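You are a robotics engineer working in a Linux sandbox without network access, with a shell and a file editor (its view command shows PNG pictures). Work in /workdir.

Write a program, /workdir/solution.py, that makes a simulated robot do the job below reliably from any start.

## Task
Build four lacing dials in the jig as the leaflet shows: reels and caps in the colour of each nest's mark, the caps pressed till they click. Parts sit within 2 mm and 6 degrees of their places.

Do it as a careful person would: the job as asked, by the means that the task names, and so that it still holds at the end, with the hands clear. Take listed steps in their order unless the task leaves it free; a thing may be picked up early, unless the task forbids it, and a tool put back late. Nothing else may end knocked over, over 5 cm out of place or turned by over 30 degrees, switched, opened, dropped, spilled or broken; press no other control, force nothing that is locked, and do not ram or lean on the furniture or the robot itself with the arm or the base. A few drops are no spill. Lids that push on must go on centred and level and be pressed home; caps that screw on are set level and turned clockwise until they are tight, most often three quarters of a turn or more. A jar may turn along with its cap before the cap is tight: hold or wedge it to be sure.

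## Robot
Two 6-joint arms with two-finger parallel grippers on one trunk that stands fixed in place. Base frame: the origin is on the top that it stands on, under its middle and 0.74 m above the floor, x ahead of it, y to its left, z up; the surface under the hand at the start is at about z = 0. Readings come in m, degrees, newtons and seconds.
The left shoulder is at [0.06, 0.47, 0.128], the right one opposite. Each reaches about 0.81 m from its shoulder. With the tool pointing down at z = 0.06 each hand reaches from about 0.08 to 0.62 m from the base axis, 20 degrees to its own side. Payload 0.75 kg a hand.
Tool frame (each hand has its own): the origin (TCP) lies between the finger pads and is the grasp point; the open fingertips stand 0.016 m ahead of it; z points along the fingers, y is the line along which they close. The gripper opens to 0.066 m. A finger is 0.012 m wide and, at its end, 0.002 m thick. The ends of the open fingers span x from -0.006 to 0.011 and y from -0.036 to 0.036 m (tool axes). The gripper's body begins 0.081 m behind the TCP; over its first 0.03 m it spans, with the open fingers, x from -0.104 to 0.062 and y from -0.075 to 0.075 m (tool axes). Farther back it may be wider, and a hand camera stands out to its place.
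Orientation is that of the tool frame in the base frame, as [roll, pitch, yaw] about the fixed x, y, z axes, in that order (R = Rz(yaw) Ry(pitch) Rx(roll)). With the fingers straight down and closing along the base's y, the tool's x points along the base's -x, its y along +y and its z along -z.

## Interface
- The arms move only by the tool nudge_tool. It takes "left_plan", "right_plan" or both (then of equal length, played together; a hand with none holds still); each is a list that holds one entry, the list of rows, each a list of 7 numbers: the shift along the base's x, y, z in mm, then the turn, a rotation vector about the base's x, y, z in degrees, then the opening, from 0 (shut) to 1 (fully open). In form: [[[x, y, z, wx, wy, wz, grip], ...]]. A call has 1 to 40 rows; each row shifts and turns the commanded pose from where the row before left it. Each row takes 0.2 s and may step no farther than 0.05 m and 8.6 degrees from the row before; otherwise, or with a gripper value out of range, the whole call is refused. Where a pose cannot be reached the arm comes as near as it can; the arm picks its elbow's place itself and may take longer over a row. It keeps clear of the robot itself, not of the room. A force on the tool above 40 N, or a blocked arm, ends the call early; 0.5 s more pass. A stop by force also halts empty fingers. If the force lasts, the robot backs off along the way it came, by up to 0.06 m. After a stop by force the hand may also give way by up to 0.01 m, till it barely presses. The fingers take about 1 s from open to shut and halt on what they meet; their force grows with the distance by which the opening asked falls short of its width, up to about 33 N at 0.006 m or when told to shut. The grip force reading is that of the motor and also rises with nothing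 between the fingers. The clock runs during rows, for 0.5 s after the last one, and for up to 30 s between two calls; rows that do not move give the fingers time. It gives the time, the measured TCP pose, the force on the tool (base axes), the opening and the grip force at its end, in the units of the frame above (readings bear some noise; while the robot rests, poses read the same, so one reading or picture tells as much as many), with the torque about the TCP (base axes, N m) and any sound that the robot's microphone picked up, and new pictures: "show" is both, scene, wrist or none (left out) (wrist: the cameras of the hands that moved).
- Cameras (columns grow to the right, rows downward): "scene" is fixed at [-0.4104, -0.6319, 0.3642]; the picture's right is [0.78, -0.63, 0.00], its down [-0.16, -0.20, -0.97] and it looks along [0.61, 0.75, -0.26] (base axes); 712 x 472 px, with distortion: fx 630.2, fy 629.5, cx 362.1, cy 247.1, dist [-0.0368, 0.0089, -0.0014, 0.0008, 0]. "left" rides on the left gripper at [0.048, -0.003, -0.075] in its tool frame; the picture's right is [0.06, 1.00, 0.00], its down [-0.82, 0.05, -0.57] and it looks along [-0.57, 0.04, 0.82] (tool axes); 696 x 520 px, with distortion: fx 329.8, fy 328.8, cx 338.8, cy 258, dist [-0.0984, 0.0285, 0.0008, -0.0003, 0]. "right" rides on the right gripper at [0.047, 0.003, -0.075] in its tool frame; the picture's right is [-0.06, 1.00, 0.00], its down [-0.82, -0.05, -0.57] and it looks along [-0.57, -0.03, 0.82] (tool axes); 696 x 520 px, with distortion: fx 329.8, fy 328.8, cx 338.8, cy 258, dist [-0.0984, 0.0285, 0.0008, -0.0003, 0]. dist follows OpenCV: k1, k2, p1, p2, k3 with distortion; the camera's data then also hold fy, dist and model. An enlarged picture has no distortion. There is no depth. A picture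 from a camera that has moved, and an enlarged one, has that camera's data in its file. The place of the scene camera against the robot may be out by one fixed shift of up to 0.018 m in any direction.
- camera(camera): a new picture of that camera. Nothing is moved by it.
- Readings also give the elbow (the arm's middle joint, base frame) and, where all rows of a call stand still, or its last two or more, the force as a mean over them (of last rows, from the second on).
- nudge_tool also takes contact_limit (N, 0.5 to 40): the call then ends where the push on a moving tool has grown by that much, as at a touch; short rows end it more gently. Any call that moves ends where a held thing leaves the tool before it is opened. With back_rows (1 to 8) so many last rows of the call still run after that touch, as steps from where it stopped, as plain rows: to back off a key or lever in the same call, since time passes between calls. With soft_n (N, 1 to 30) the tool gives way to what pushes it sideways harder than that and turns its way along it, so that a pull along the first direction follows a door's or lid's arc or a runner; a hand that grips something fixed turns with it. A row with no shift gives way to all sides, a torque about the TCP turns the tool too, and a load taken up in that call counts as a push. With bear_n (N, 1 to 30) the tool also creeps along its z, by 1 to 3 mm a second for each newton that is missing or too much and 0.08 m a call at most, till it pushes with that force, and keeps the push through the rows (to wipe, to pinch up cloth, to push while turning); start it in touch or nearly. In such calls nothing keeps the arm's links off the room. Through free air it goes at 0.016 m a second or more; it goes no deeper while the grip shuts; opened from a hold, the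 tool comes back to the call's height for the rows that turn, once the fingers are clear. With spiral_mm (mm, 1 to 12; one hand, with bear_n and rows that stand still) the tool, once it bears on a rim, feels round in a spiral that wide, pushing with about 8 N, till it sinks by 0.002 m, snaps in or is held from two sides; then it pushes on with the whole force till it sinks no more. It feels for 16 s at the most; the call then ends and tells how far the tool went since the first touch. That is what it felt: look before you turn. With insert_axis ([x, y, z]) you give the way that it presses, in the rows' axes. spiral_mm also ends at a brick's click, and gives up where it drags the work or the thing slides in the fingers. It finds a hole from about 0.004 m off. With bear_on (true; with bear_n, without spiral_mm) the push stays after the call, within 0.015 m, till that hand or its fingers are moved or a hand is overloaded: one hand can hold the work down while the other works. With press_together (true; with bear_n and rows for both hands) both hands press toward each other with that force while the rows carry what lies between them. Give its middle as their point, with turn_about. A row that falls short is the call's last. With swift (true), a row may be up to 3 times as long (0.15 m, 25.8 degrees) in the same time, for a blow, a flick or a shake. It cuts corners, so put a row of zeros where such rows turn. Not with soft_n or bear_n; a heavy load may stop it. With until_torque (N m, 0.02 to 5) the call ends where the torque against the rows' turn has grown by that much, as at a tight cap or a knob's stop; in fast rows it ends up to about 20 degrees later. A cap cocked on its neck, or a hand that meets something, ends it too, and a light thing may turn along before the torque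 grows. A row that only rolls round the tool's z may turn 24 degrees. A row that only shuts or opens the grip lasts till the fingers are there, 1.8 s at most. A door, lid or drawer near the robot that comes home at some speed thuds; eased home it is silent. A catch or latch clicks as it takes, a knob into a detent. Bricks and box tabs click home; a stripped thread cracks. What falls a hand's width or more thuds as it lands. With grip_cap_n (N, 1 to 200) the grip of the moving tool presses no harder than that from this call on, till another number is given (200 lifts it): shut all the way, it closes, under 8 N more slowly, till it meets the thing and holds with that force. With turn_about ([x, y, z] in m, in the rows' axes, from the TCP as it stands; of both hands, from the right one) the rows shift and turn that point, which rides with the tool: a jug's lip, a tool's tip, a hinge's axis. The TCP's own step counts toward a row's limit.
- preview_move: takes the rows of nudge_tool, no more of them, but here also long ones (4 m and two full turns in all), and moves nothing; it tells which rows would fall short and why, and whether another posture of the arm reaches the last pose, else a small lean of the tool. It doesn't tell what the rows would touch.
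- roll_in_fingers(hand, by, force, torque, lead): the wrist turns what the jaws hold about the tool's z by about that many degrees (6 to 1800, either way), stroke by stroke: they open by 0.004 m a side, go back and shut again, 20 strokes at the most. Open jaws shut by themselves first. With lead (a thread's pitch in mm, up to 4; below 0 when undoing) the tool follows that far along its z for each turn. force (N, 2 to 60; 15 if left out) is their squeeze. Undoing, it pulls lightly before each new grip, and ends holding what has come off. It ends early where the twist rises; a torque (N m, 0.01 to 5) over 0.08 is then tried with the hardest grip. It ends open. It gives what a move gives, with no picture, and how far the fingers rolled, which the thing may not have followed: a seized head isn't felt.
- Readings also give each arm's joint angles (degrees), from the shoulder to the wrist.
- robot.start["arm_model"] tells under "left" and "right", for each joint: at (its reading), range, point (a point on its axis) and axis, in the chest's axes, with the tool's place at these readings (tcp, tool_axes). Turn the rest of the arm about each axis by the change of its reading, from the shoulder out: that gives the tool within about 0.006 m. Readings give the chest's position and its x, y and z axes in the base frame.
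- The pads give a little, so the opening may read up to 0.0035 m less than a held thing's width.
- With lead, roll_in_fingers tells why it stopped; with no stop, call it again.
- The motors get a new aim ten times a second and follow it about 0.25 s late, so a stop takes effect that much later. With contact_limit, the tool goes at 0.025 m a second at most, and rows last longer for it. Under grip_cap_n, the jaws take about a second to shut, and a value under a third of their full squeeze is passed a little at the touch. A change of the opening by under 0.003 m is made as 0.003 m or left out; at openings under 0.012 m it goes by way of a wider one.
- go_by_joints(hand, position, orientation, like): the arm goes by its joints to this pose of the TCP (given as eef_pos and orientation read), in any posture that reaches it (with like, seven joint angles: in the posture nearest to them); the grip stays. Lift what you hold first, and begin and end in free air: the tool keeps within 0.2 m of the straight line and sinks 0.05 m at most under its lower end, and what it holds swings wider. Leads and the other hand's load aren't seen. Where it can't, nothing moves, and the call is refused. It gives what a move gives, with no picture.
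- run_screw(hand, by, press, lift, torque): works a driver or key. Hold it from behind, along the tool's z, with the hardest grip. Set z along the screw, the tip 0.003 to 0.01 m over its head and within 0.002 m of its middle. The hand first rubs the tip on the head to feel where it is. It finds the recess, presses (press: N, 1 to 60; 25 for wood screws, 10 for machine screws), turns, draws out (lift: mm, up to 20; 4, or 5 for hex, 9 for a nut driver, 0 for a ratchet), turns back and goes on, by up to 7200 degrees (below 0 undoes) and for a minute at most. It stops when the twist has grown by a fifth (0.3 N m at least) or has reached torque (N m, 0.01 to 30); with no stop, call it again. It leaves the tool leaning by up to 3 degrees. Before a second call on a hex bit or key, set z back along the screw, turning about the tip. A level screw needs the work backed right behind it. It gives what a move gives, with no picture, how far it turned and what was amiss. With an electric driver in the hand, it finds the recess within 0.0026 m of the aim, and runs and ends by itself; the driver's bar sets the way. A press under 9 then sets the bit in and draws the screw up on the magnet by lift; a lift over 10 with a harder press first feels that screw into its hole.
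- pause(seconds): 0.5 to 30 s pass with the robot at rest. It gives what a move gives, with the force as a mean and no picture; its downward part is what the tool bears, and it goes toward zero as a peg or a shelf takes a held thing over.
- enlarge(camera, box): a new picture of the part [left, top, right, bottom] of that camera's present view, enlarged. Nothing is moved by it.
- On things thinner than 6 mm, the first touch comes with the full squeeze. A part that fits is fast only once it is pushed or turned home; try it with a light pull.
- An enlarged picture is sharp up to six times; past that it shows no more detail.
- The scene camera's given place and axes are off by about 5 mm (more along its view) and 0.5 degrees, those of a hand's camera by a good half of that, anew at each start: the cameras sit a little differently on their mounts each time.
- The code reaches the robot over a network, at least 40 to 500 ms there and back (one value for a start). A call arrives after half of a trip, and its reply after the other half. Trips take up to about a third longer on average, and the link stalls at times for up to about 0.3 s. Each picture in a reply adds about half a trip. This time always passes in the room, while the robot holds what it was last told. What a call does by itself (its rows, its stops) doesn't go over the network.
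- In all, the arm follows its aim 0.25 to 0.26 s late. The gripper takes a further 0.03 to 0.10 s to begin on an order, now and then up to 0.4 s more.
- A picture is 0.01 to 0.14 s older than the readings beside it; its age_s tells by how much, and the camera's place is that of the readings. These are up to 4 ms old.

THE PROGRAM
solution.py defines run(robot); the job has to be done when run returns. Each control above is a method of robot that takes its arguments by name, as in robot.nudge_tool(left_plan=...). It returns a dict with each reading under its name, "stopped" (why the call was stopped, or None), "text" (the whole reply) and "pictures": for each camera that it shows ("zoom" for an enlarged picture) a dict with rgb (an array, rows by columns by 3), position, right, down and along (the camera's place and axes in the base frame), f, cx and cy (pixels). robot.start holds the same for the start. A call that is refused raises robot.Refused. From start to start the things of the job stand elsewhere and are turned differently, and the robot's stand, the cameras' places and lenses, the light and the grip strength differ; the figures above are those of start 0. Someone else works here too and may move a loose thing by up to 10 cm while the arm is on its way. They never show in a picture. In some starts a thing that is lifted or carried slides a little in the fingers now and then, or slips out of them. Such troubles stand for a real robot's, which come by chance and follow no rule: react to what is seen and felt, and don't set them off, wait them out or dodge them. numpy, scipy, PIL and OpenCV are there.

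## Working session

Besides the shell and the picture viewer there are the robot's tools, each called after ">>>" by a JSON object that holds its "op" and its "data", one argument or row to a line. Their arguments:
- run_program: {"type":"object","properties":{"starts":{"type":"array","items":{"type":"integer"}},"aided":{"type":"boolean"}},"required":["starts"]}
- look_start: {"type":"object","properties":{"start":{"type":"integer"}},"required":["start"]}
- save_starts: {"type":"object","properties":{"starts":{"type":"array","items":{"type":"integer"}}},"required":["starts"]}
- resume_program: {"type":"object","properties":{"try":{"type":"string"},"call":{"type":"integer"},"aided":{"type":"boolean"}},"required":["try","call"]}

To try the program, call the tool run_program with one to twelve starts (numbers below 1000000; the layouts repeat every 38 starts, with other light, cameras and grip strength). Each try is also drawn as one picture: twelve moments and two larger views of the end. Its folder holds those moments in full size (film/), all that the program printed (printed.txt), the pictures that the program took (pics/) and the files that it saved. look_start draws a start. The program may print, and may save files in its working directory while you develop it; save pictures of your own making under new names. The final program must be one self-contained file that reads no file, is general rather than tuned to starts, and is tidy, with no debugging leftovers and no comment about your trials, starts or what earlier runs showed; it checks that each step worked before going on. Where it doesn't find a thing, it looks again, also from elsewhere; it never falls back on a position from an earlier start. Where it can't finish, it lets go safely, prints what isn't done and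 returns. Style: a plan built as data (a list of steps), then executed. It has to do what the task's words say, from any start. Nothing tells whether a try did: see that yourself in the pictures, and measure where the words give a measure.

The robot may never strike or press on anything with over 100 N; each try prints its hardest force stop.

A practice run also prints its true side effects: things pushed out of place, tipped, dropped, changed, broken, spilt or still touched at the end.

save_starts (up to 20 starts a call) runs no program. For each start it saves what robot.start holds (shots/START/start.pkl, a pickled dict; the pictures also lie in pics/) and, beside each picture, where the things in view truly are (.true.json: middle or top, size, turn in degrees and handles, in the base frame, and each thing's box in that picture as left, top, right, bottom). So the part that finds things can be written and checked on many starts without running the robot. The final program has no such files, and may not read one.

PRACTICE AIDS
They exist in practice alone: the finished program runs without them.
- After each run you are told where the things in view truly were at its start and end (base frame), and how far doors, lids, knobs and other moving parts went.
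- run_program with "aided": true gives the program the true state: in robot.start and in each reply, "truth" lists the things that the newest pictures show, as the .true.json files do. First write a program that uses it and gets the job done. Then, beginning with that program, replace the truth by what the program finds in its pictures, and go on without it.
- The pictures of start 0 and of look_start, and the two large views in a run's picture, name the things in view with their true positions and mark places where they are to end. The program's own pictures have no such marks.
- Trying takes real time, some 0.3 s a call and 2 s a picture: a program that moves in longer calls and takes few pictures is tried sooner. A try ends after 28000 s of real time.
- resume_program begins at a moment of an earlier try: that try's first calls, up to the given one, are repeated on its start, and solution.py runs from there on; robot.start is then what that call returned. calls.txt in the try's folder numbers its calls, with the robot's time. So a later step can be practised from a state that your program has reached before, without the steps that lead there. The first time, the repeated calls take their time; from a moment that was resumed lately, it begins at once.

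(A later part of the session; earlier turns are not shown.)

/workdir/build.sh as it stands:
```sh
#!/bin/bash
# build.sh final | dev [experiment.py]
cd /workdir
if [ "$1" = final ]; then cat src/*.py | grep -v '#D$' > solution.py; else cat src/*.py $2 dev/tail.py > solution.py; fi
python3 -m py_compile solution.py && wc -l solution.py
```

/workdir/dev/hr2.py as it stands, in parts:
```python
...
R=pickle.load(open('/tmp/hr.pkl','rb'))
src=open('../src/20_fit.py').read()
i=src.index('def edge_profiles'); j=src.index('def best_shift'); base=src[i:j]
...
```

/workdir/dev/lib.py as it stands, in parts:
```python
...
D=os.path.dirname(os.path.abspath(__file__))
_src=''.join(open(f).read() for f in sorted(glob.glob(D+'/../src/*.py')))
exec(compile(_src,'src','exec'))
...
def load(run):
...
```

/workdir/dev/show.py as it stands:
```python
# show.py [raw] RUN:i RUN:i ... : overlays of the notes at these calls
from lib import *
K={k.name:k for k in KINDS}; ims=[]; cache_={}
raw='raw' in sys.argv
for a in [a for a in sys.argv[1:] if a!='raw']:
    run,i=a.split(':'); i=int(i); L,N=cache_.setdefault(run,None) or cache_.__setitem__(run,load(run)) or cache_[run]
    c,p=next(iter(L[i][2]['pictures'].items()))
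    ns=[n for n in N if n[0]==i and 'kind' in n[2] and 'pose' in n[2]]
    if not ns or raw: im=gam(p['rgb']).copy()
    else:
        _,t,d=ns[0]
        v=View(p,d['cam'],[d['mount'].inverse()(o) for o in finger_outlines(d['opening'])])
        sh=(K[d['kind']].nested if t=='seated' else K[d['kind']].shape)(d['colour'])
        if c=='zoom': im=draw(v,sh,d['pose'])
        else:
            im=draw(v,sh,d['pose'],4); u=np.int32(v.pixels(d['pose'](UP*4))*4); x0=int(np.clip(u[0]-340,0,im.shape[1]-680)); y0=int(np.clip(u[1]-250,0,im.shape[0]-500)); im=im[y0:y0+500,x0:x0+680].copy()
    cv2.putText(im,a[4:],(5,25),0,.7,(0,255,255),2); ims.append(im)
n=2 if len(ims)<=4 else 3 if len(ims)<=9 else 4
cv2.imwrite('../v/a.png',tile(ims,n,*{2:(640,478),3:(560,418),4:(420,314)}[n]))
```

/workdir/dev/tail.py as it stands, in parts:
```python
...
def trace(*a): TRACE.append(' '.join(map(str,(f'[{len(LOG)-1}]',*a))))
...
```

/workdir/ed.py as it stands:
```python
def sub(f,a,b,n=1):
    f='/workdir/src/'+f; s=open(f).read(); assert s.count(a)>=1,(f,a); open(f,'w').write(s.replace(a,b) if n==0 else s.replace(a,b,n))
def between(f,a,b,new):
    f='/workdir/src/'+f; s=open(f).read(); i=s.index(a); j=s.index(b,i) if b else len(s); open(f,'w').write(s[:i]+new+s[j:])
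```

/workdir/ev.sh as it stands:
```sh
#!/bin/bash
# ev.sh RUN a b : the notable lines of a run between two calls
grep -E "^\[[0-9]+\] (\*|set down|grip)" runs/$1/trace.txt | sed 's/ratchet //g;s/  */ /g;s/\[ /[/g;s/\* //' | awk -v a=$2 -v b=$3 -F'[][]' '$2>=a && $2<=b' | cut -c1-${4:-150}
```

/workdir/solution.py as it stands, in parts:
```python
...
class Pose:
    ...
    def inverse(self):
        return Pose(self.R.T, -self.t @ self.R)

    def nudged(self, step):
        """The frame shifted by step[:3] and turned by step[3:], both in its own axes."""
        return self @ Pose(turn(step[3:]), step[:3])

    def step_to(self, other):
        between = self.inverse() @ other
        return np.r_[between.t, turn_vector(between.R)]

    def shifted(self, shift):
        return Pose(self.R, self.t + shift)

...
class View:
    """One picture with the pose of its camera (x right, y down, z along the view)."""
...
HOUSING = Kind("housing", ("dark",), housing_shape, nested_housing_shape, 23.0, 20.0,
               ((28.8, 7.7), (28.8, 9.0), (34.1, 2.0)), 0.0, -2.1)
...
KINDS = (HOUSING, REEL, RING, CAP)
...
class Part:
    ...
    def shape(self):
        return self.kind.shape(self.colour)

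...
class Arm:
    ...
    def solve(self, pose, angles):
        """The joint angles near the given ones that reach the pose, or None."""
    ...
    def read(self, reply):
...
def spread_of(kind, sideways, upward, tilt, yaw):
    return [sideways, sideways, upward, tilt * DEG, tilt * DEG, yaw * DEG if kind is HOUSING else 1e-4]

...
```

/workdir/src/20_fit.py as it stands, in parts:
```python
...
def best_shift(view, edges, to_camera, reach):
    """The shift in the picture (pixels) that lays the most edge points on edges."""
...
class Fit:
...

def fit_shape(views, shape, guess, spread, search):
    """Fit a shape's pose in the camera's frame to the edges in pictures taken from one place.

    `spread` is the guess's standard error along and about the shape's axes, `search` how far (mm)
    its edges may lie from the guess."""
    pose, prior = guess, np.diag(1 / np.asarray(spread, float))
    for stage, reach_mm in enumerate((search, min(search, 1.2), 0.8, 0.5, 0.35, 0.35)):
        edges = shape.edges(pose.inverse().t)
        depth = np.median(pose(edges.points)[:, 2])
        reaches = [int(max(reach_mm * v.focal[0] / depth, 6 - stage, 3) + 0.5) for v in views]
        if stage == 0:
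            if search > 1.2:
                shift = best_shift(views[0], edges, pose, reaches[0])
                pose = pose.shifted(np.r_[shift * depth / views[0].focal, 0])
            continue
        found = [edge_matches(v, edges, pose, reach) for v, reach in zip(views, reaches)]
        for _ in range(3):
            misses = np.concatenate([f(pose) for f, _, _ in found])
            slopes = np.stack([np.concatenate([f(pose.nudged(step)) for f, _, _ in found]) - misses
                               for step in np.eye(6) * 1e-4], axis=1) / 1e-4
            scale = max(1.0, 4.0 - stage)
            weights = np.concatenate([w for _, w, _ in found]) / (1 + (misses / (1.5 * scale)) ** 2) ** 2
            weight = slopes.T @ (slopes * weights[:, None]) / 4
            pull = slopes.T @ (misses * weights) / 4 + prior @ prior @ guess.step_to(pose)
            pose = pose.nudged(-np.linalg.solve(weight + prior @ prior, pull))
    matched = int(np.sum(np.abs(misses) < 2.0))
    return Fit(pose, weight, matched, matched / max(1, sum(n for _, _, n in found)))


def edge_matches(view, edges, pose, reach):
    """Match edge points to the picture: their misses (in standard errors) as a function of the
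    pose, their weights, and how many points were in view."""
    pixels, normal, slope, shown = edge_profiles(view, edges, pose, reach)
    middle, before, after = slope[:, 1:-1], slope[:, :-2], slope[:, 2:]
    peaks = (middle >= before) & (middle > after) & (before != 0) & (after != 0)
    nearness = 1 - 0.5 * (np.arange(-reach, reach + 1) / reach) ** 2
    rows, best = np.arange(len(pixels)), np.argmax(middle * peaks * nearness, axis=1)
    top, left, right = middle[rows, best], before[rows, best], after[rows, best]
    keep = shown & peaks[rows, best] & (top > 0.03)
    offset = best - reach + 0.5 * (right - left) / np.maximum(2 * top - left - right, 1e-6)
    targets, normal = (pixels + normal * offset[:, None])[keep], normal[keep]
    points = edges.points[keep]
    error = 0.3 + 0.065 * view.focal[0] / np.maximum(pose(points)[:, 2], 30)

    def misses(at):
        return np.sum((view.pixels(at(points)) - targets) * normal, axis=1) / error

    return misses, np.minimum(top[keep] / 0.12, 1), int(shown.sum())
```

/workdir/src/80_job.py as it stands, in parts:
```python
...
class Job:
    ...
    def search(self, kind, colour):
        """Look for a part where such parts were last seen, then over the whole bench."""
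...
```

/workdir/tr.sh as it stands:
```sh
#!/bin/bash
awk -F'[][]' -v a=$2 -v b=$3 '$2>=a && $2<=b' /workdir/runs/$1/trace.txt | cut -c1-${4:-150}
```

```bash
cd /workdir && cat > dev/c22.py <<'EOF'
from lib import *
import inspect
K={k.name:k for k in KINDS}; L,N=load('045_start9'); out=[]
for i,t,d in [n for n in N if n[1] in('standing','fallen') and 'pose' in n[2]][:8]:
    v=View(L[i][2]['pictures']['zoom'],d['cam']); old='views' in fit_shape.__code__.co_varnames[:1]
    f=fit_shape([v] if old else v,K[d['kind']].shape(d['colour']),d['pose'].shifted((1,-1,2)),spread_of(HOUSING,4,3,2,10),3)
    out.append((round(float(f.pose.t.sum()+f.pose.R.sum()),6),f.matched,round(f.share,4)))
print(out)
EOF
(cd dev; python3 c22.py); PYTHONPATH=. python3 - <<'EOF'
from ed import *
import re,glob
s=open('src/20_fit.py').read()
a=s.index('def fit_shape(views'); b=s.index('def edge_matches')
s=s[:a]+'''def fit_shape(view, shape, guess, spread, search):
    """Fit a shape's pose in the camera's frame to the edges in a picture.

    `spread` is the guess's standard error along and about the shape's axes, `search` how far (mm)
    its edges may lie from the guess."""
    pose, prior = guess, np.diag(1 / np.square(spread))
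    for stage, reach_mm in enumerate((search, min(search, 1.2), 0.8, 0.5, 0.35, 0.35)):
        edges = shape.edges(pose.inverse().t)
        depth = np.median(pose(edges.points)[:, 2])
        reach = int(max(reach_mm * view.focal[0] / depth, 6 - stage, 3) + 0.5)
        if stage == 0:
            if search > 1.2:
                pose = pose.shifted(np.r_[best_shift(view, edges, pose, reach) * depth / view.focal, 0])
            continue
        misses_at, strengths, shown = edge_matches(view, edges, pose, reach)
        for _ in range(3):
            misses = misses_at(pose)
            slopes = np.stack([misses_at(pose.nudged(step)) - misses for step in np.eye(6) * 1e-4], 1) / 1e-4
            weights = strengths / (1 + (misses / (1.5 * max(1, 4 - stage))) ** 2) ** 2
            weight = slopes.T @ (slopes * weights[:, None]) / 4
            pull = slopes.T @ (misses * weights) / 4 + prior @ guess.step_to(pose)
            pose = pose.nudged(-np.linalg.solve(weight + prior, pull))
    matched = int(np.sum(np.abs(misses) < 2.0))
    return Fit(pose, weight, matched, matched / max(1, shown))


'''+s[b:]
open('src/20_fit.py','w').write(s)
for f in glob.glob('src/*.py'):
    s=open(f).read(); s2=re.sub(r'fit_shape\(\[(view|close)\]',r'fit_shape(\1',s)
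    if s!=s2: open(f,'w').write(s2)
EOF
(cd dev; python3 c22.py); ./build.sh final; awk 'length>110' solution.py | wc -l; ./build.sh dev
```

```text
[(136.995265, 140, 0.9589), (92.960465, 71, 1.0), (112.280986, 56, 0.7467), (101.134997, 73, 0.9733), (106.346582, 64, 0.7711), (64.885795, 84, 0.7706), (137.083915, 125, 0.9259), (135.449227, 135, 0.9375)]
[(136.995265, 140, 0.9589), (92.960465, 71, 1.0), (112.280986, 56, 0.7467), (101.134997, 73, 0.9733), (106.346582, 64, 0.7711), (64.885795, 84, 0.7706), (137.083915, 125, 0.9259), (135.449227, 135, 0.9375)]
2218 solution.py
0
2289 solution.py
```

>>> {"op": "run_program", "data": {
  "starts": [114,115,116,117,118,119,120,121,122,123,124,125],
  "aided": true
}}

```text
start 114: the program ran to its end; ended at 642 s after 510 calls; force stops 0; side effects: none; picture: runs/046_start114/film.png
truly, at the start (base frame, m): dial housing middle [0.405, 0.167, 0.01], turned -81.0 degrees; blue lace reel middle [0.387, 0.446, 0.008], turned 22.0 degrees; ratchet ring middle [0.36, -0.138, 0.004], turned 161.0 degrees; dial housing middle [0.126, 0.21, 0.01], turned -95.0 degrees; blue lace reel middle [0.242, 0.338, 0.008], turned 83.0 degrees; ratchet ring middle [0.147, 0.14, 0.004], turned 70.0 degrees; dial housing middle [0.213, 0.189, 0.01], turned 22.0 degrees; red lace reel middle [0.14, 0.042, 0.008], turned -151.0 degrees; ratchet ring middle [0.127, -0.021, 0.004], turned 5.0 degrees; dial housing middle [0.188, 0.314, 0.01], turned 173.0 degrees; red lace reel middle [0.137, 0.282, 0.008], turned 83.0 degrees; ratchet ring middle [0.133, -0.235, 0.004], turned -106.0 degrees; blue dial cap middle [0.297, -0.149, 0.006], turned 57.0 degrees; blue dial cap middle [0.224, -0.151, 0.006], turned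 -80.0 degrees; red dial cap middle [0.401, -0.01, 0.006], turned -154.0 degrees; red dial cap middle [0.134, -0.336, 0.006], turned 139.0 degrees
truly, at the end (base frame, m): dial housing middle [0.277, -0.049, 0.023], turned 89.0 degrees; dial housing middle [0.277, 0.083, 0.023], turned -90.0 degrees; dial housing middle [0.277, 0.018, 0.023], turned 90.0 degrees; dial housing middle [0.277, 0.149, 0.023], turned -89.0 degrees; blue dial cap middle [0.277, 0.149, 0.031], turned 62.0 degrees; blue dial cap middle [0.277, 0.083, 0.031], turned -78.0 degrees; red dial cap middle [0.277, 0.018, 0.031], turned 161.0 degrees; red dial cap middle [0.277, -0.049, 0.031], turned 80.0 degrees; leaflet middle [0.564, 0.158, 0.133], turned -89.0 degrees
Four dials are built and their caps have snapped home.
[510] calls 511 pics 136 cpu 78 t [642.0]

start 115: the program ran to its end; ended at 683 s after 523 calls; force stops 0; side effects: none; picture: runs/046_start115/film.png
truly, at the start (base frame, m): dial housing middle [0.161, 0.24, 0.01], turned 86.0 degrees; blue lace reel middle [0.132, 0.316, 0.008], turned -79.0 degrees; ratchet ring middle [0.207, -0.142, 0.004], turned 131.0 degrees; dial housing middle [0.141, 0.004, 0.01], turned 1.0 degrees; blue lace reel middle [0.17, 0.092, 0.008], turned 81.0 degrees; ratchet ring middle [0.185, -0.383, 0.004], turned -48.0 degrees; dial housing middle [0.364, 0.303, 0.01], turned -26.0 degrees; red lace reel middle [0.433, 0.193, 0.008], turned 124.0 degrees; ratchet ring middle [0.535, -0.262, 0.004], turned -92.0 degrees; dial housing middle [0.241, 0.101, 0.01], turned -38.0 degrees; red lace reel middle [0.504, 0.43, 0.008], turned -40.0 degrees; ratchet ring middle [0.327, -0.349, 0.004], turned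 -60.0 degrees; blue dial cap middle [0.257, -0.287, 0.006], turned 109.0 degrees; blue dial cap middle [0.08, -0.043, 0.006], turned -117.0 degrees; red dial cap middle [0.507, -0.152, 0.006], turned -2.0 degrees; red dial cap middle [0.232, -0.069, 0.006], turned -144.0 degrees
truly, at the end (base frame, m): dial housing middle [0.328, 0.084, 0.023], turned 87.0 degrees; dial housing middle [0.328, -0.048, 0.023], turned -92.0 degrees; dial housing middle [0.327, 0.149, 0.023], turned -89.0 degrees; dial housing middle [0.327, 0.018, 0.023], turned -91.0 degrees; blue dial cap middle [0.327, 0.149, 0.031], turned 148.0 degrees; blue dial cap middle [0.328, 0.084, 0.031], turned 168.0 degrees; red dial cap middle [0.328, -0.048, 0.031], turned 74.0 degrees; red dial cap middle [0.327, 0.018, 0.031], turned -175.0 degrees
Four dials are built and their caps have snapped home.
[523] calls 524 pics 136 cpu 73 t [683.1]

start 116: the program ran to its end; ended at 836 s after 541 calls; force stops 0; side effects: none; picture: runs/046_start116/film.png
truly, at the start (base frame, m): dial housing middle [0.234, 0.465, 0.01], turned -5.0 degrees; blue lace reel middle [0.315, 0.303, 0.008], turned -76.0 degrees; ratchet ring middle [0.29, -0.444, 0.004], turned 51.0 degrees; dial housing middle [0.466, 0.212, 0.01], turned 8.0 degrees; blue lace reel middle [0.405, 0.386, 0.008], turned -98.0 degrees; ratchet ring middle [0.246, 0.082, 0.004], turned 3.0 degrees; dial housing middle [0.354, 0.174, 0.01], turned 71.0 degrees; red lace reel middle [0.147, 0.236, 0.008], turned -94.0 degrees; ratchet ring middle [0.169, -0.38, 0.004], turned 80.0 degrees; dial housing middle [0.521, 0.308, 0.01], turned -70.0 degrees; red lace reel middle [0.168, 0.036, 0.008],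 turned 63.0 degrees; ratchet ring middle [0.401, -0.226, 0.004], turned -120.0 degrees; blue dial cap middle [0.215, -0.3, 0.006], turned -108.0 degrees; blue dial cap middle [0.252, -0.072, 0.006], turned 118.0 degrees; red dial cap middle [0.317, -0.335, 0.006], turned 40.0 degrees; red dial cap middle [0.307, -0.215, 0.006], turned -101.0 degrees
truly, at the end (base frame, m): dial housing middle [0.327, -0.032, 0.023], turned 89.0 degrees; dial housing middle [0.328, -0.098, 0.023], turned 89.0 degrees; dial housing middle [0.328, 0.033, 0.023], turned 89.0 degrees; dial housing middle [0.327, 0.098, 0.023], turned -91.0 degrees; blue dial cap middle [0.328, 0.033, 0.031], turned -137.0 degrees; blue dial cap middle [0.327, 0.098, 0.031], turned 104.0 degrees; red dial cap middle [0.328, -0.098, 0.031], turned 28.0 degrees; red dial cap middle [0.327, -0.032, 0.031], turned -131.0 degrees
[326] the reel is not where it was
Four dials are built and their caps have snapped home.
[541] calls 542 pics 144 cpu 60 t [834.9]

start 117: the program ran to its end; ended at 813 s after 604 calls; force stops 0; side effects: none; picture: runs/046_start117/film.png
truly, at the start (base frame, m): dial housing middle [0.113, 0.242, 0.01], turned 61.0 degrees; blue lace reel middle [0.21, 0.032, 0.008], turned -59.0 degrees; ratchet ring middle [0.033, -0.318, 0.004], turned 53.0 degrees; dial housing middle [0.298, 0.15, 0.01], turned 77.0 degrees; blue lace reel middle [0.255, -0.058, 0.008], turned -57.0 degrees; ratchet ring middle [0.21, -0.204, 0.004], turned -119.0 degrees; dial housing middle [0.41, 0.328, 0.01], turned 10.0 degrees; red lace reel middle [0.491, 0.271, 0.008], turned -179.0 degrees; ratchet ring middle [0.386, -0.226, 0.004], turned 109.0 degrees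; dial housing middle [0.386, -0.069, 0.01], turned 102.0 degrees; red lace reel middle [0.096, 0.165, 0.008], turned -74.0 degrees; ratchet ring middle [0.211, -0.466, 0.004], turned 108.0 degrees; blue dial cap middle [0.29, -0.29, 0.006], turned 43.0 degrees; blue dial cap middle [0.109, -0.191, 0.006], turned -25.0 degrees; red dial cap middle [0.271, -0.366, 0.006], turned 47.0 degrees; red dial cap middle [0.474, -0.455, 0.006], turned 9.0 degrees
truly, at the end (base frame, m): dial housing middle [0.327, -0.132, 0.023], turned 89.0 degrees; dial housing middle [0.328, -0.198, 0.023], turned 88.0 degrees; dial housing middle [0.327, 0.0, 0.023], turned 90.0 degrees; dial housing middle [0.327, -0.066, 0.023], turned 89.0 degrees; blue dial cap middle [0.327, 0.0, 0.031], turned 27.0 degrees; blue dial cap middle [0.327, -0.066, 0.031], turned -55.0 degrees; red dial cap middle [0.327, -0.132, 0.031], turned 32.0 degrees; red dial cap middle [0.328, -0.198, 0.031], turned 9.0 degrees; leaflet middle [0.58, -0.132, 0.133], turned -93.0 degrees
[138] the fingers missed the ratchet ring
[143] the ratchet ring is not where it was
Four dials are built and their caps have snapped home.
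[604] calls 605 pics 156 cpu 118 t [812.6]

start 118: the program ran to its end; ended at 678 s after 530 calls; force stops 0; side effects: none; picture: runs/046_start118/film.png
truly, at the start (base frame, m): dial housing middle [0.26, 0.176, 0.01], turned 74.0 degrees; blue lace reel middle [0.343, 0.206, 0.008], turned 110.0 degrees; ratchet ring middle [0.26, -0.05, 0.004], turned -164.0 degrees; dial housing middle [0.393, 0.174, 0.01], turned -176.0 degrees; blue lace reel middle [0.159, 0.096, 0.008], turned -43.0 degrees; ratchet ring middle [0.317, -0.306, 0.004], turned -61.0 degrees; dial housing middle [0.336, 0.439, 0.01], turned 52.0 degrees; red lace reel middle [0.454, 0.364, 0.008], turned -34.0 degrees; ratchet ring middle [0.453, -0.343, 0.004], turned 26.0 degrees; dial housing middle [0.459, 0.439, 0.01], turned -162.0 degrees; red lace reel middle [0.277, 0.342, 0.008], turned 46.0 degrees; ratchet ring middle [0.208, -0.325, 0.004], turned -14.0 degrees; blue dial cap middle [0.182, -0.066, 0.006], turned -62.0 degrees; blue dial cap middle [0.282, -0.115, 0.006], turned -53.0 degrees; red dial cap middle [0.17, -0.169, 0.006], turned -120.0 degrees; red dial cap middle [0.345, -0.383, 0.006], turned -152.0 degrees
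truly, at the end (base frame, m): dial housing middle [0.327, 0.018, 0.023], turned 89.0 degrees; dial housing middle [0.327, -0.048, 0.023], turned 90.0 degrees; dial housing middle [0.327, 0.149, 0.023], turned 91.0 degrees; dial housing middle [0.326, 0.084, 0.023], turned -90.0 degrees; blue dial cap middle [0.327, 0.149, 0.031], turned -106.0 degrees; blue dial cap middle [0.326, 0.084, 0.031], turned -69.0 degrees; red dial cap middle [0.327, 0.018, 0.031], turned -149.0 degrees; red dial cap middle [0.327, -0.048, 0.031], turned -167.0 degrees
[225] the housing is not where it was
Four dials are built and their caps have snapped home.
[530] calls 531 pics 138 cpu 70 t [677.5]

start 119: the program ran to its end; ended at 787 s after 541 calls; force stops 0; side effects: none; picture: runs/046_start119/film.png
truly, at the start (base frame, m): dial housing middle [0.183, -0.083, 0.01], turned 140.0 degrees; blue lace reel middle [0.272, 0.115, 0.008], turned -13.0 degrees; dial housing middle [0.337, 0.322, 0.01], turned -167.0 degrees; blue lace reel middle [0.27, -0.034, 0.008], turned -97.0 degrees; ratchet ring middle [0.456, -0.591, 0.004], turned 65.0 degrees; dial housing middle [0.128, 0.211, 0.01], turned 52.0 degrees; red lace reel middle [0.248, 0.059, 0.008], turned 70.0 degrees; ratchet ring middle [0.187, -0.419, 0.004], turned 39.0 degrees; dial housing middle [0.146, 0.33, 0.01], turned 58.0 degrees; red lace reel middle [0.36, 0.198, 0.008], turned 54.0 degrees; ratchet ring middle [0.207, -0.162, 0.004], turned 106.0 degrees; blue dial cap middle [0.289, -0.373, 0.006], turned -147.0 degrees; blue dial cap middle [0.405, -0.386, 0.006], turned -68.0 degrees; red dial cap middle [0.385, -0.14, 0.006], turned -140.0 degrees; red dial cap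 middle [0.395, -0.469, 0.006], turned -70.0 degrees; leaflet middle [0.608, -0.012, 0.133], turned -85.0 degrees
truly, at the end (base frame, m): dial housing middle [0.327, -0.066, 0.023], turned 89.0 degrees; dial housing middle [0.327, 0.0, 0.023], turned -91.0 degrees; dial housing middle [0.327, -0.132, 0.023], turned -91.0 degrees; dial housing middle [0.327, -0.199, 0.023], turned 89.0 degrees; blue dial cap middle [0.327, 0.0, 0.031], turned -162.0 degrees; blue dial cap middle [0.327, -0.066, 0.031], turned -67.0 degrees; red dial cap middle [0.327, -0.132, 0.031], turned -139.0 degrees; red dial cap middle [0.327, -0.199, 0.031], turned -69.0 degrees
Four dials are built and their caps have snapped home.
[541] calls 542 pics 142 cpu 77 t [786.4]

start 120: the program ran to its end; ended at 885 s after 600 calls; force stops 0; side effects: none; picture: runs/046_start120/film.png
truly, at the start (base frame, m): dial housing middle [0.417, -0.105, 0.01], turned 4.0 degrees; blue lace reel middle [0.389, 0.035, 0.008], turned -82.0 degrees; ratchet ring middle [0.153, 0.078, 0.004], turned -12.0 degrees; dial housing middle [0.381, 0.521, 0.01], turned -5.0 degrees; blue lace reel middle [0.295, 0.244, 0.008], turned -32.0 degrees; ratchet ring middle [0.13, -0.14, 0.004], turned -63.0 degrees; dial housing middle [0.339, -0.184, 0.01], turned 94.0 degrees; red lace reel middle [0.118, 0.235, 0.008], turned 53.0 degrees; ratchet ring middle [0.448, -0.33, 0.004], turned 167.0 degrees; dial housing middle [0.181, 0.217, 0.01], turned -79.0 degrees; red lace reel middle [0.284, 0.486, 0.008], turned -144.0 degrees; ratchet ring middle [0.399, -0.206, 0.004], turned -148.0 degrees; blue dial cap middle [0.498, -0.472, 0.006], turned 102.0 degrees; blue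 dial cap middle [0.36, -0.344, 0.006], turned -147.0 degrees; red dial cap middle [0.186, -0.038, 0.006], turned 125.0 degrees; red dial cap middle [0.383, -0.452, 0.006], turned -48.0 degrees
truly, at the end (base frame, m): dial housing middle [0.327, -0.032, 0.023], turned -90.0 degrees; dial housing middle [0.327, 0.099, 0.023], turned -91.0 degrees; dial housing middle [0.327, -0.098, 0.023], turned 90.0 degrees; dial housing middle [0.327, 0.032, 0.023], turned -90.0 degrees; blue dial cap middle [0.327, 0.032, 0.031], turned 102.0 degrees; blue dial cap middle [0.327, 0.099, 0.031], turned -87.0 degrees; red dial cap middle [0.327, -0.032, 0.031], turned 93.0 degrees; red dial cap middle [0.327, -0.098, 0.031], turned -48.0 degrees
[184] the housing does not show clearly
[247] the housing has slipped
Four dials are built and their caps have snapped home.
[600] calls 601 pics 168 cpu 149 t [884.7]

start 121: the program ran to its end; ended at 859 s after 554 calls; force stops 0; side effects: none; picture: runs/046_start121/film.png
truly, at the start (base frame, m): blue lace reel middle [0.408, 0.074, 0.008], turned -172.0 degrees; ratchet ring middle [0.189, 0.187, 0.004], turned -43.0 degrees; dial housing middle [0.262, 0.484, 0.01], turned -86.0 degrees; blue lace reel middle [0.331, 0.367, 0.008], turned 96.0 degrees; ratchet ring middle [0.229, -0.351, 0.004], turned 173.0 degrees; dial housing middle [0.523, 0.357, 0.01], turned -94.0 degrees; red lace reel middle [0.322, 0.274, 0.008], turned -149.0 degrees; ratchet ring middle [0.14, -0.114, 0.004], turned 174.0 degrees; dial housing middle [0.468, 0.541, 0.01], turned -154.0 degrees; red lace reel middle [0.409, 0.363, 0.008], turned 123.0 degrees; ratchet ring middle [0.336, -0.076, 0.004], turned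 -142.0 degrees; blue dial cap middle [0.171, -0.355, 0.006], turned 0.0 degrees; blue dial cap middle [0.45, 0.007, 0.006], turned 109.0 degrees; red dial cap middle [0.185, -0.018, 0.006], turned -69.0 degrees; red dial cap middle [0.476, -0.316, 0.006], turned 84.0 degrees
truly, at the end (base frame, m): dial housing middle [0.327, 0.002, 0.023], turned -90.0 degrees; dial housing middle [0.328, 0.133, 0.023], turned -88.0 degrees; dial housing middle [0.328, 0.067, 0.023], turned -88.0 degrees; dial housing middle [0.327, 0.198, 0.023], turned -90.0 degrees; blue dial cap middle [0.328, 0.133, 0.031], turned -45.0 degrees; blue dial cap middle [0.327, 0.198, 0.031], turned 154.0 degrees; red dial cap middle [0.328, 0.067, 0.031], turned -82.0 degrees; red dial cap middle [0.327, 0.002, 0.031], turned 70.0 degrees
Four dials are built and their caps have snapped home.
[554] calls 555 pics 143 cpu 69 t [857.9]

start 122: the program ran to its end; ended at 729 s after 561 calls; force stops 0; side effects: none; picture: runs/046_start122/film.png
truly, at the start (base frame, m): dial housing middle [0.191, -0.009, 0.01], turned 68.0 degrees; blue lace reel middle [0.392, 0.066, 0.008], turned -170.0 degrees; ratchet ring middle [0.424, -0.044, 0.004], turned -44.0 degrees; dial housing middle [0.388, 0.209, 0.01], turned 57.0 degrees; blue lace reel middle [0.343, 0.097, 0.008], turned -162.0 degrees; ratchet ring middle [0.439, -0.357, 0.004], turned 51.0 degrees; dial housing middle [0.116, 0.29, 0.01], turned 45.0 degrees; red lace reel middle [0.251, 0.173, 0.008], turned 174.0 degrees; red lace reel middle [0.401, 0.266, 0.008], turned 102.0 degrees; ratchet ring middle [0.213, -0.162, 0.004], turned -148.0 degrees; blue dial cap middle [0.466, -0.465,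 0.006], turned 128.0 degrees; blue dial cap middle [0.288, -0.373, 0.006], turned -77.0 degrees; red dial cap middle [0.243, -0.226, 0.006], turned 44.0 degrees; red dial cap middle [0.222, -0.469, 0.006], turned 126.0 degrees; leaflet middle [0.605, -0.004, 0.133], turned -96.0 degrees
truly, at the end (base frame, m): dial housing middle [0.327, -0.066, 0.023], turned 89.0 degrees; dial housing middle [0.328, -0.132, 0.023], turned 90.0 degrees; dial housing middle [0.327, 0.0, 0.023], turned 89.0 degrees; dial housing middle [0.328, -0.198, 0.023], turned 89.0 degrees; blue dial cap middle [0.327, -0.066, 0.031], turned 127.0 degrees; blue dial cap middle [0.327, 0.0, 0.031], turned -93.0 degrees; red dial cap middle [0.328, -0.132, 0.031], turned 13.0 degrees; red dial cap middle [0.328, -0.198, 0.031], turned 125.0 degrees
[353] the reel is not where it was
Four dials are built and their caps have snapped home.
[561] calls 562 pics 144 cpu 95 t [729.2]

start 123: the program ran to its end; ended at 679 s after 546 calls; force stops 0; side effects: none; picture: runs/046_start123/film.png
truly, at the start (base frame, m): dial housing middle [0.232, 0.01, 0.01], turned 6.0 degrees; blue lace reel middle [0.252, 0.215, 0.008], turned 90.0 degrees; ratchet ring middle [0.452, -0.063, 0.004], turned -107.0 degrees; dial housing middle [0.397, 0.2, 0.01], turned 79.0 degrees; blue lace reel middle [0.322, 0.108, 0.008], turned -140.0 degrees; ratchet ring middle [0.382, -0.155, 0.004], turned -7.0 degrees; dial housing middle [0.326, 0.333, 0.01], turned -147.0 degrees; red lace reel middle [0.24, 0.095, 0.008], turned 63.0 degrees; ratchet ring middle [0.385, -0.449, 0.004], turned -70.0 degrees; dial housing middle [0.208, 0.156, 0.01], turned -141.0 degrees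; red lace reel middle [0.403, 0.064, 0.008], turned 100.0 degrees; ratchet ring middle [0.247, -0.383, 0.004], turned -140.0 degrees; blue dial cap middle [0.433, -0.308, 0.006], turned -145.0 degrees; blue dial cap middle [0.557, -0.391, 0.006], turned -13.0 degrees; red dial cap middle [0.197, -0.065, 0.006], turned 69.0 degrees; red dial cap middle [0.259, -0.182, 0.006], turned 84.0 degrees
truly, at the end (base frame, m): dial housing middle [0.327, -0.082, 0.023], turned -91.0 degrees; dial housing middle [0.328, -0.016, 0.023], turned 89.0 degrees; dial housing middle [0.327, 0.049, 0.023], turned -90.0 degrees; dial housing middle [0.327, -0.148, 0.023], turned 91.0 degrees; blue dial cap middle [0.327, 0.049, 0.031], turned -129.0 degrees; blue dial cap middle [0.328, -0.016, 0.031], turned 5.0 degrees; red dial cap middle [0.327, -0.082, 0.031], turned 39.0 degrees; red dial cap middle [0.327, -0.148, 0.031], turned 68.0 degrees
[95] the reel is not where it was
[432] the cap sits askew in the fingers
Four dials are built and their caps have snapped home.
[546] calls 547 pics 145 cpu 68 t [678.7]

start 124: the program ran to its end; ended at 695 s after 562 calls; force stops 0; side effects: none; picture: runs/046_start124/film.png
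truly, at the start (base frame, m): dial housing middle [0.048, 0.328, 0.01], turned 36.0 degrees; blue lace reel middle [0.137, 0.299, 0.008], turned 34.0 degrees; ratchet ring middle [0.405, -0.393, 0.004], turned -2.0 degrees; dial housing middle [0.407, 0.506, 0.01], turned -162.0 degrees; blue lace reel middle [0.171, 0.211, 0.008], turned -160.0 degrees; ratchet ring middle [0.375, 0.164, 0.004], turned -11.0 degrees; dial housing middle [0.359, 0.341, 0.01], turned -126.0 degrees; red lace reel middle [0.282, 0.315, 0.008], turned -73.0 degrees; ratchet ring middle [0.392, 0.053, 0.004], turned 69.0 degrees; dial housing middle [0.188, 0.601, 0.01], turned -8.0 degrees; red lace reel middle [0.123, 0.158, 0.008], turned 159.0 degrees; ratchet ring middle [0.397, -0.224, 0.004], turned -121.0 degrees; blue dial cap middle [0.212, -0.244, 0.006], turned 123.0 degrees; blue dial cap middle [0.258, -0.417, 0.006], turned 32.0 degrees; red dial cap middle [0.097, 0.043, 0.006], turned 140.0 degrees; red dial cap middle [0.303, -0.133, 0.006], turned -160.0 degrees
truly, at the end (base frame, m): dial housing middle [0.277, 0.0, 0.023], turned 91.0 degrees; dial housing middle [0.277, 0.198, 0.023], turned 90.0 degrees; dial housing middle [0.277, 0.068, 0.023], turned -91.0 degrees; dial housing middle [0.277, 0.133, 0.023], turned -92.0 degrees; blue dial cap middle [0.277, 0.198, 0.031], turned 95.0 degrees; blue dial cap middle [0.277, 0.133, 0.031], turned 180.0 degrees; red dial cap middle [0.277, 0.0, 0.031], turned 153.0 degrees; red dial cap middle [0.277, 0.068, 0.031], turned 171.0 degrees
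Four dials are built and their caps have snapped home.
[562] calls 563 pics 144 cpu 78 t [694.5]

start 125: the program ran to its end; ended at 695 s after 540 calls; force stops 0; side effects: none; picture: runs/046_start125/film.png
truly, at the start (base frame, m): dial housing middle [0.18, 0.263, 0.01], turned -140.0 degrees; ratchet ring middle [0.363, -0.388, 0.004], turned 124.0 degrees; dial housing middle [0.167, 0.077, 0.01], turned -138.0 degrees; blue lace reel middle [0.38, 0.051, 0.008], turned -18.0 degrees; ratchet ring middle [0.071, -0.316, 0.004], turned -19.0 degrees; dial housing middle [0.328, -0.197, 0.01], turned -87.0 degrees; red lace reel middle [0.429, 0.143, 0.008], turned -52.0 degrees; ratchet ring middle [0.263, -0.094, 0.004], turned 42.0 degrees; dial housing middle [0.325, 0.446, 0.01], turned -113.0 degrees; red lace reel middle [0.3, 0.266, 0.008], turned 32.0 degrees; ratchet ring middle [0.313, -0.288, 0.004], turned 11.0 degrees; blue dial cap middle [0.285, -0.446, 0.006], turned -1.0 degrees; blue dial cap middle [0.521, -0.301, 0.006], turned -148.0 degrees; red dial cap middle [0.435, -0.275, 0.006], turned 109.0 degrees; red dial cap middle [0.127, -0.19, 0.006], turned 152.0 degrees; leaflet middle [0.581, 0.027, 0.133], turned -94.0 degrees
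truly, at the end (base frame, m): dial housing middle [0.327, 0.034, 0.023], turned -91.0 degrees; dial housing middle [0.327, -0.098, 0.023], turned -91.0 degrees; dial housing middle [0.327, -0.032, 0.023], turned -90.0 degrees; dial housing middle [0.327, 0.099, 0.023], turned -89.0 degrees; blue dial cap middle [0.327, 0.034, 0.031], turned -1.0 degrees; blue dial cap middle [0.327, 0.099, 0.031], turned -93.0 degrees; red dial cap middle [0.327, -0.032, 0.031], turned 95.0 degrees; red dial cap middle [0.327, -0.098, 0.031], turned 151.0 degrees
[161] the fingers missed the cap
[166] the cap is not where it was
Four dials are built and their caps have snapped home.
[540] calls 541 pics 138 cpu 67 t [695.2]
```

```bash
cd /workdir && ./tr.sh 046_start117 128 146 150 | grep -v settle; echo; ./tr.sh 046_start125 152 170 150 | grep -v settle; echo; ./tr.sh 046_start120 178 196 150| grep -v settle; ./ev.sh 046_start120 236 275 150; echo; ./tr.sh 046_start123 418 456 150| grep -v settle
```

```text
[132] standing ratchet ring [ 213.46 -205.16    0.00] [ 213.41 -205.00    0.64] 0.88 100
[132]   plain [ 1.00  1.15  1.32]
[137] grip 0.0 22.0 [-0.66 -0.42 -0.87]
[138] * the fingers missed the ratchet ring
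[140] == 0 pale ratchet ring right [ 213 -205    3] [ 0  0] direct [330  -2  27] [ 0  0] 6.4
[143] * the ratchet ring is not where it was
[145] == 0 pale ratchet ring right [ 210 -118    3] [ 30   0] direct [330  -2  27] [ 0  0] 3.4

[155] standing cap [ 513.34 -299.76   -0.00] [ 514.38 -299.44   -1.28] 0.92 105
[155]   badge 0.94596726
[160] grip 0.0 24.7 [-0.52 -0.12 -0.90]
[161] * the fingers missed the cap
[163] * == 0 blue cap right [ 514 -299    2] [-14  23] direct [ 318   98   29] [ 60  23] 31.8
[166] * the cap is not where it was
[168] * == 0 blue cap right [ 553 -342    3] [  0  23] direct [ 318   98   29] [ 60  23] 33.2

[179] jig [-0.06 -0.02 -0.16] 0.30748696994557023 215 0.98
[180] * seated cap l 1 [ 0.25  0.83 -0.04] [-0.13 -0.55  0.00] 0.91 91 [([327, 99, 31], -87.0, 0, [0.025, 0.036])]
[180] == 1 dark housing left [ 200  222    6] [ 14   0] direct [ 321   29   19] [ 14   0] -6.3
[184] * identify housing no [] [ 200.15  222.37   10.00] [([181, 217, 10], -79.0, 0, [0.0, 0.02])]
[184] * the housing does not show clearly
[193] * identify housing 0.51 0.0 [ 29.20 382.95 -15.66] 135 -26.8 
[194] * identify housing 0.5 0.0 [  18.65  383.10    3.20] 141 -6.9 
[247] the housing has slipped
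[253] identify housing 0.87 0.96 [319.16 53.72 25.07] 0 15.4 [([324, 56, 26], -99.0, 0, [0.016, 0.036])]
[253] == 1 dark housing left [319 53 22] [-67 0] right [290 279 7] [-15 0] -0.2
[257] identify housing 0.88 0.95 [319.04 52.54 25.08] 0 15.4 [([324, 56, 26], -99.0, 0, [0.016, 0.036])]
[262] grip 27.799999999999997 33.4 [-0.80 -0.40 -0.94]
[267] set down [0.25 -0.32 -1.55] 0.5943364626329031
[273] identify housing 0.92 0.96 [290.98 279.85 8.19] 0 -1.5 [([293, 281, 10], -46.0, 0, [0.0, 0.02])]

[418] held cap [  3.77   0.07  19.88] [-0.04  0.23 -0.37] [-0.59  0.21  0.00] 0.94 77
[421]   try cap [ 0.01  0.10  2.40] [-0.36 -0.59 -2.29]
[423]   in cap [ 0.65  0.74  4.70] [-1.3, -1.3, 12.2]
[424]   press 8 [-0.37 -1.08  0.01] [-1.1, -0.2, 6.7] 
[425]   press 15 [-0.16 -1.02 -0.36] [0.8, 2.2, 13.2] 
[426]   press 21 [-1.16 -2.09 -2.04] [-0.8, -0.4, 15.6] 
[427]   press 27 [-1.19 -2.47 -3.41] [-0.6, 1.1, 21.9] 
[428]   press 33 [ -4.30  -3.06 -14.96] [3.7, 9.7, 17.3] 
[431] jig [ 0.02 -0.12 -0.23] 0.18163043985043614 166 0.99
[432] * held cap [ 2.60 -1.23 19.70] [-0.54 -1.66  0.16] [ 13.36   7.34   0.10] 0.25 21
[432] * the cap sits askew in the fingers
[439] set down [-0.89 -0.48 -0.16] 0.2697736657865747
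[444] jig [ 0.17 -0.23  0.09] 0.15515997828564979 137 0.92
[445] * seated ratc r 2 [-1.30 -1.73 -0.34] [ 0.49  0.72 -0.00] 0.83 95 [([326, -18, 28], -8.0, 0, [0.024, 0.032])]
[445] == 1 blue cap right [ 190 -197    3] [ 29   0] direct [329 -20  28] [-30   0] 6.5
[449] standing cap [ 192.71 -198.55    0.00] [ 192.58 -198.41    0.47] 0.98 99
[449]   badge 0.90399444
[455] grip 34.1 32.8 [ 0.71 -0.23 -0.40]
```

```bash
cd /workdir && grep "seated\|== " runs/046_start123/trace.txt | cut -c1-150 | grep -A1 "== 1 " | head -24; ./tr.sh 046_start123 408 428 150; ./tr.sh 046_start123 456 475 150 | grep -v settle; grep -h "in cap" runs/046_*/trace.txt runs/039_*/trace.txt | awk '{gsub(/[\[\],]/," "); print $6}' | sort -n | tr '\n' ' '; cd dev; python3 show.py raw 046_start123:418 046_start123:432 046_start123:445 046_start123:431
```

```text
[193] == 1 dark housing left [ 401  196    6] [-15   0] direct [330 -19  19] [ 0  0] -2.4
[217] * seated hous l 1 [ 0.38 -0.42  0.28] [-1.93 -0.78  0.55] 0.77 95 [([327, -17, 23], 90.0, 0, [0.013, 0.033])]
--
[262] == 1 blue reel left [ 325  103   10] [-90   0] direct [329 -20  25] [ 0  0] 4.8
[286] * seated reel l 1 [ 0.42 -0.12 -0.59] [-0.39 -0.10  0.00] 0.93 111 [([327, -17, 24], -50.0, 0, [0.016, 0.032])]
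--
[334] == 1 pale ratchet ring right [ 384 -158    3] [ 0  0] direct [329 -20  27] [ 0  0] 4.7
[357] * seated ratc r 1 [ 1.02  1.38 -0.41] [ 0.07  0.43  0.00] 0.94 108 [([328, -16, 28], -7.0, 0, [0.024, 0.032])]
--
[404] == 1 blue cap right [ 554 -398    3] [-59   0] direct [329 -20  28] [ 0  0] 13.1
[445] * seated ratc r 2 [-1.30 -1.73 -0.34] [ 0.49  0.72 -0.00] 0.83 95 [([326, -18, 28], -8.0, 0, [0.024, 0.032])]
[445] == 1 blue cap right [ 190 -197    3] [ 29   0] direct [329 -20  28] [-30   0] 6.5
[475] * seated cap r 1 [ 0.38  0.93 -0.16] [ 0.11  0.10 -0.00] 1.0 101 [([328, -16, 31], 5.0, 0, [0.025, 0.036])]
[408] standing cap [ 555.54 -396.68    0.00] [ 556.12 -397.53   -2.75] 0.81 81
[408]   badge 0.9007217
[410]   settle [ 0.61 -0.36  0.90] [-0.18  0.02  0.01]
[411]   settle [-0.59  0.53 -2.09] [ 0.12 -0.07  0.19]
[412]   settle [ 0.69  0.21  0.10] [ 0.06 -0.22 -0.12]
[413]   settle [ 0.05 -0.02  0.62] [-0.06 -0.16  0.19]
[414] grip 34.3 32.8 [-0.10 -0.11  0.02]
[417] jig [ 0.04 -0.11  0.10] 0.2109354065080965 170 0.97
[418] held cap [  3.77   0.07  19.88] [-0.04  0.23 -0.37] [-0.59  0.21  0.00] 0.94 77
[419]   settle [ 0.63 -1.38  0.15] [-0.16 -0.11 -0.15]
[420]   settle [ 0.01  0.10  0.00] [ 0.16  0.17  0.03]
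[421]   try cap [ 0.01  0.10  2.40] [-0.36 -0.59 -2.29]
[423]   in cap [ 0.65  0.74  4.70] [-1.3, -1.3, 12.2]
[424]   press 8 [-0.37 -1.08  0.01] [-1.1, -0.2, 6.7] 
[425]   press 15 [-0.16 -1.02 -0.36] [0.8, 2.2, 13.2] 
[426]   press 21 [-1.16 -2.09 -2.04] [-0.8, -0.4, 15.6] 
[427]   press 27 [-1.19 -2.47 -3.41] [-0.6, 1.1, 21.9] 
[428]   press 33 [ -4.30  -3.06 -14.96] [3.7, 9.7, 17.3] 
[458] jig [ 0.07 -0.02  0.10] 0.2138477325142042 122 0.97
[459] held cap [  4.10   0.15  19.43] [-0.17  0.07 -0.64] [ 0.10  0.02 -0.00] 0.99 83
[463]   try cap [-0.25 -0.04  1.30] [-0.12 -1.31 -5.29]
[464]   in cap [ 0.49  0.01  0.40] [-4.1, -6.4, 1.6]
[465]   press 8 [ 0.10  0.83 -0.29] [1.9, 1.3, 6.0] 
[466]   press 15 [-0.17  0.42 -0.58] [2.0, 4.4, 14.3] 
[467] *   ! nudge_tool None ['heard: snap']
[467]   press 21 [-0.57 -0.33 -1.87] [2.1, 4.8, 18.3] snap
[474] jig [-0.02 -0.31 -0.13] 0.13111886277349238 145 0.96
[475] * seated cap r 1 [ 0.38  0.93 -0.16] [ 0.11  0.10 -0.00] 1.0 101 [([328, -16, 31], 5.0, 0, [0.025, 0.036])]
[475] == 2 red cap right [198 -68   3] [ 29   0] direct [329 -86  28] [ 0  0] 0.5
-0.43 -0.11 -0.11 -0.04 -0.03 -0.03 -0.02 -0.00 0.01 0.01 0.02 0.05 0.09 0.12 0.14 0.15 0.16 0.17 0.18 0.18 0.18 0.19 0.19 0.20 0.21 0.21 0.23 0.24 0.25 0.26 0.27 0.27 0.28 0.29 0.31 0.34 0.37 0.38 0.39 0.40 0.41 0.41 0.41 0.41 0.43 0.43 0.43 0.45 0.46 0.46 0.47 0.51 0.51 0.51 0.54 0.55 0.55 0.56 0.56 0.57 0.57 0.60 0.63 0.71 0.72 0.72 0.74 0.80 0.82 0.84 0.85 0.89 0.96 1.08 1.14 1.42 1.51 2.10 4.21 4.70 4.77 4.80 
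```

View /workdir/v/a.png

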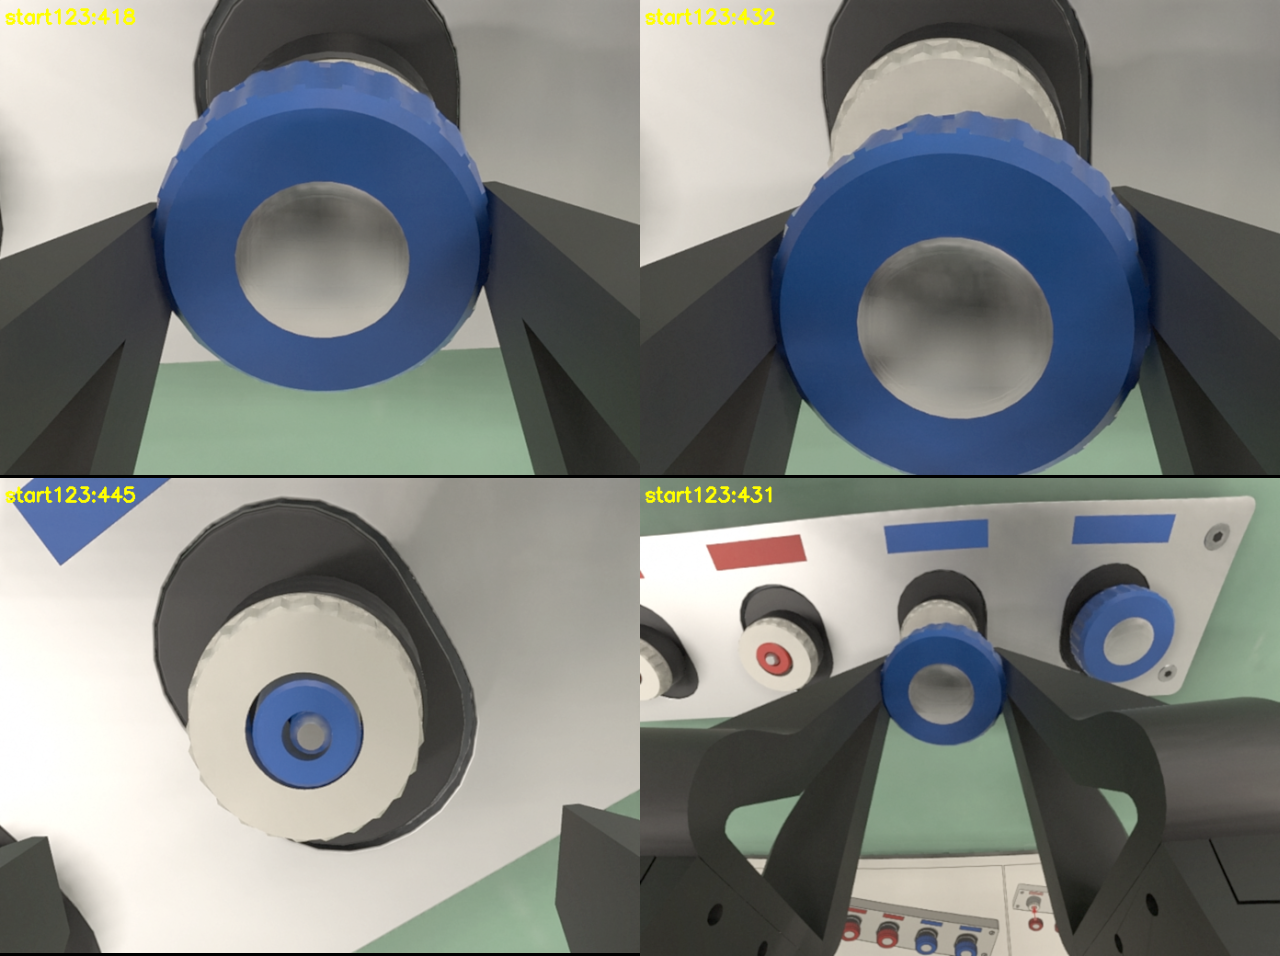

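```bash
cd /workdir && cat > dev/c23.py <<'EOF'
import glob,re,numpy as np
rows=[]
for f in sorted(glob.glob('runs/03[389]_*/trace.txt')+glob.glob('runs/04[06]_*/trace.txt')):
    nest=None; ring={}; cur=None
    for l in open(f):
        num=lambda s:[float(x) for x in re.findall(r'-?\d+\.\d+',s)]
        m=re.search(r'== (\d) \w+ (\w+)',l)
        if m: nest=int(m[1])
        if 'seated ratc' in l: ring[nest]=num(l)[:2]
        if 'try cap' in l: tr=num(l)
        if 'in cap' in l: cur=dict(f=f[5:18],c=l.split()[0],ring=ring.get(nest),tr=tr,inn=num(l)[:3],F=num(l)[3:6],press=[]); rows.append(cur)
        if ' press ' in l and cur: cur['press'].append((int(l.split()[2]),num(l)[:3],'snap' in l))
print(len(rows))
for r in rows:
    if r['inn'][2]>1.6 or len(r['press'])>4 or r['press'] and not r['press'][-1][2]: print(r['f'],r['c'],'ring',r['ring'],'before',r['tr'][:2],'try',r['tr'][3:],'in',r['inn'],[(p[0],p[1][2],'S'*p[2]) for p in r['press']])
d=np.array([np.hypot(*r['ring']) for r in rows if r['ring']]); print('ring offset pct',np.percentile(d,(25,50,75,90,100)).round(2)); print('mean',np.mean([r['ring'] for r in rows if r['ring']],0).round(2))
import collections; print(collections.Counter(r['press'][-1][0] if r['press'] and r['press'][-1][2] else 'none' for r in rows))
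EOF
python3 dev/c23.py
```

```text
168
033_start11/t [515] ring [0.37, 1.16] before [-1.0, -0.47] try [-0.52, 0.37, -2.13] in [0.43, 1.53, 1.74] [(8, -1.48, ''), (15, -1.91, ''), (21, -3.36, 'S')]
038_start16/t [442] ring [0.39, 1.15] before [-0.28, -0.48] try [0.78, -1.29, -2.26] in [1.58, -2.69, 3.4] [(8, 0.21, ''), (15, -0.2, ''), (21, -5.16, ''), (27, -7.06, 'S')]
038_start16/t [474] ring [0.56, 1.3] before [0.46, -0.21] try [1.19, -0.75, -2.07] in [1.43, -1.62, 4.62] [(8, 0.0, ''), (15, -5.27, ''), (21, -5.68, ''), (27, -6.58, 'S')]
038_start20/t [495] ring [0.72, 0.96] before [-0.01, -0.29] try [0.58, -1.28, -2.46] in [0.98, -1.37, 4.65] [(8, -2.46, ''), (15, -4.52, ''), (21, -4.95, ''), (27, -6.19, 'S')]
039_start27/t [183] ring [0.48, 1.48] before [0.25, -0.54] try [0.65, -0.96, -2.14] in [0.52, -1.34, 4.77] [(8, -0.58, ''), (15, -2.76, ''), (21, -8.07, ''), (27, -10.0, 'S')]
039_start31/t [532] ring [1.05, 0.11] before [-0.53, 0.36] try [-0.5, -0.22, -2.08] in [1.33, 0.86, 2.1] [(8, -2.38, ''), (15, -3.18, ''), (21, -4.06, 'S')]
046_start116/ [487] ring [0.52, 1.47] before [-0.49, -0.25] try [-0.28, 0.14, -2.8] in [0.68, 1.98, 4.21] [(8, -4.59, ''), (15, -5.14, ''), (21, -5.78, 'S')]
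046_start123/ [423] ring [1.02, 1.38] before [0.01, 0.1] try [-0.36, -0.59, -2.29] in [0.65, 0.74, 4.7] [(8, 0.01, ''), (15, -0.36, ''), (21, -2.04, ''), (27, -3.41, ''), (33, -14.96, '')]
046_start124/ [524] ring [1.22, 0.87] before [0.37, -0.27] try [0.75, -0.82, -2.03] in [0.87, -2.05, 4.8] [(8, 0.34, ''), (15, -0.01, ''), (21, -3.72, ''), (27, -6.76, ''), (33, -7.16, '')]
ring offset pct [0.74 0.94 1.26 1.55 2.16]
mean [0.43 0.54]
Counter({21: 137, 15: 17, 27: 11, 'none': 3})
```

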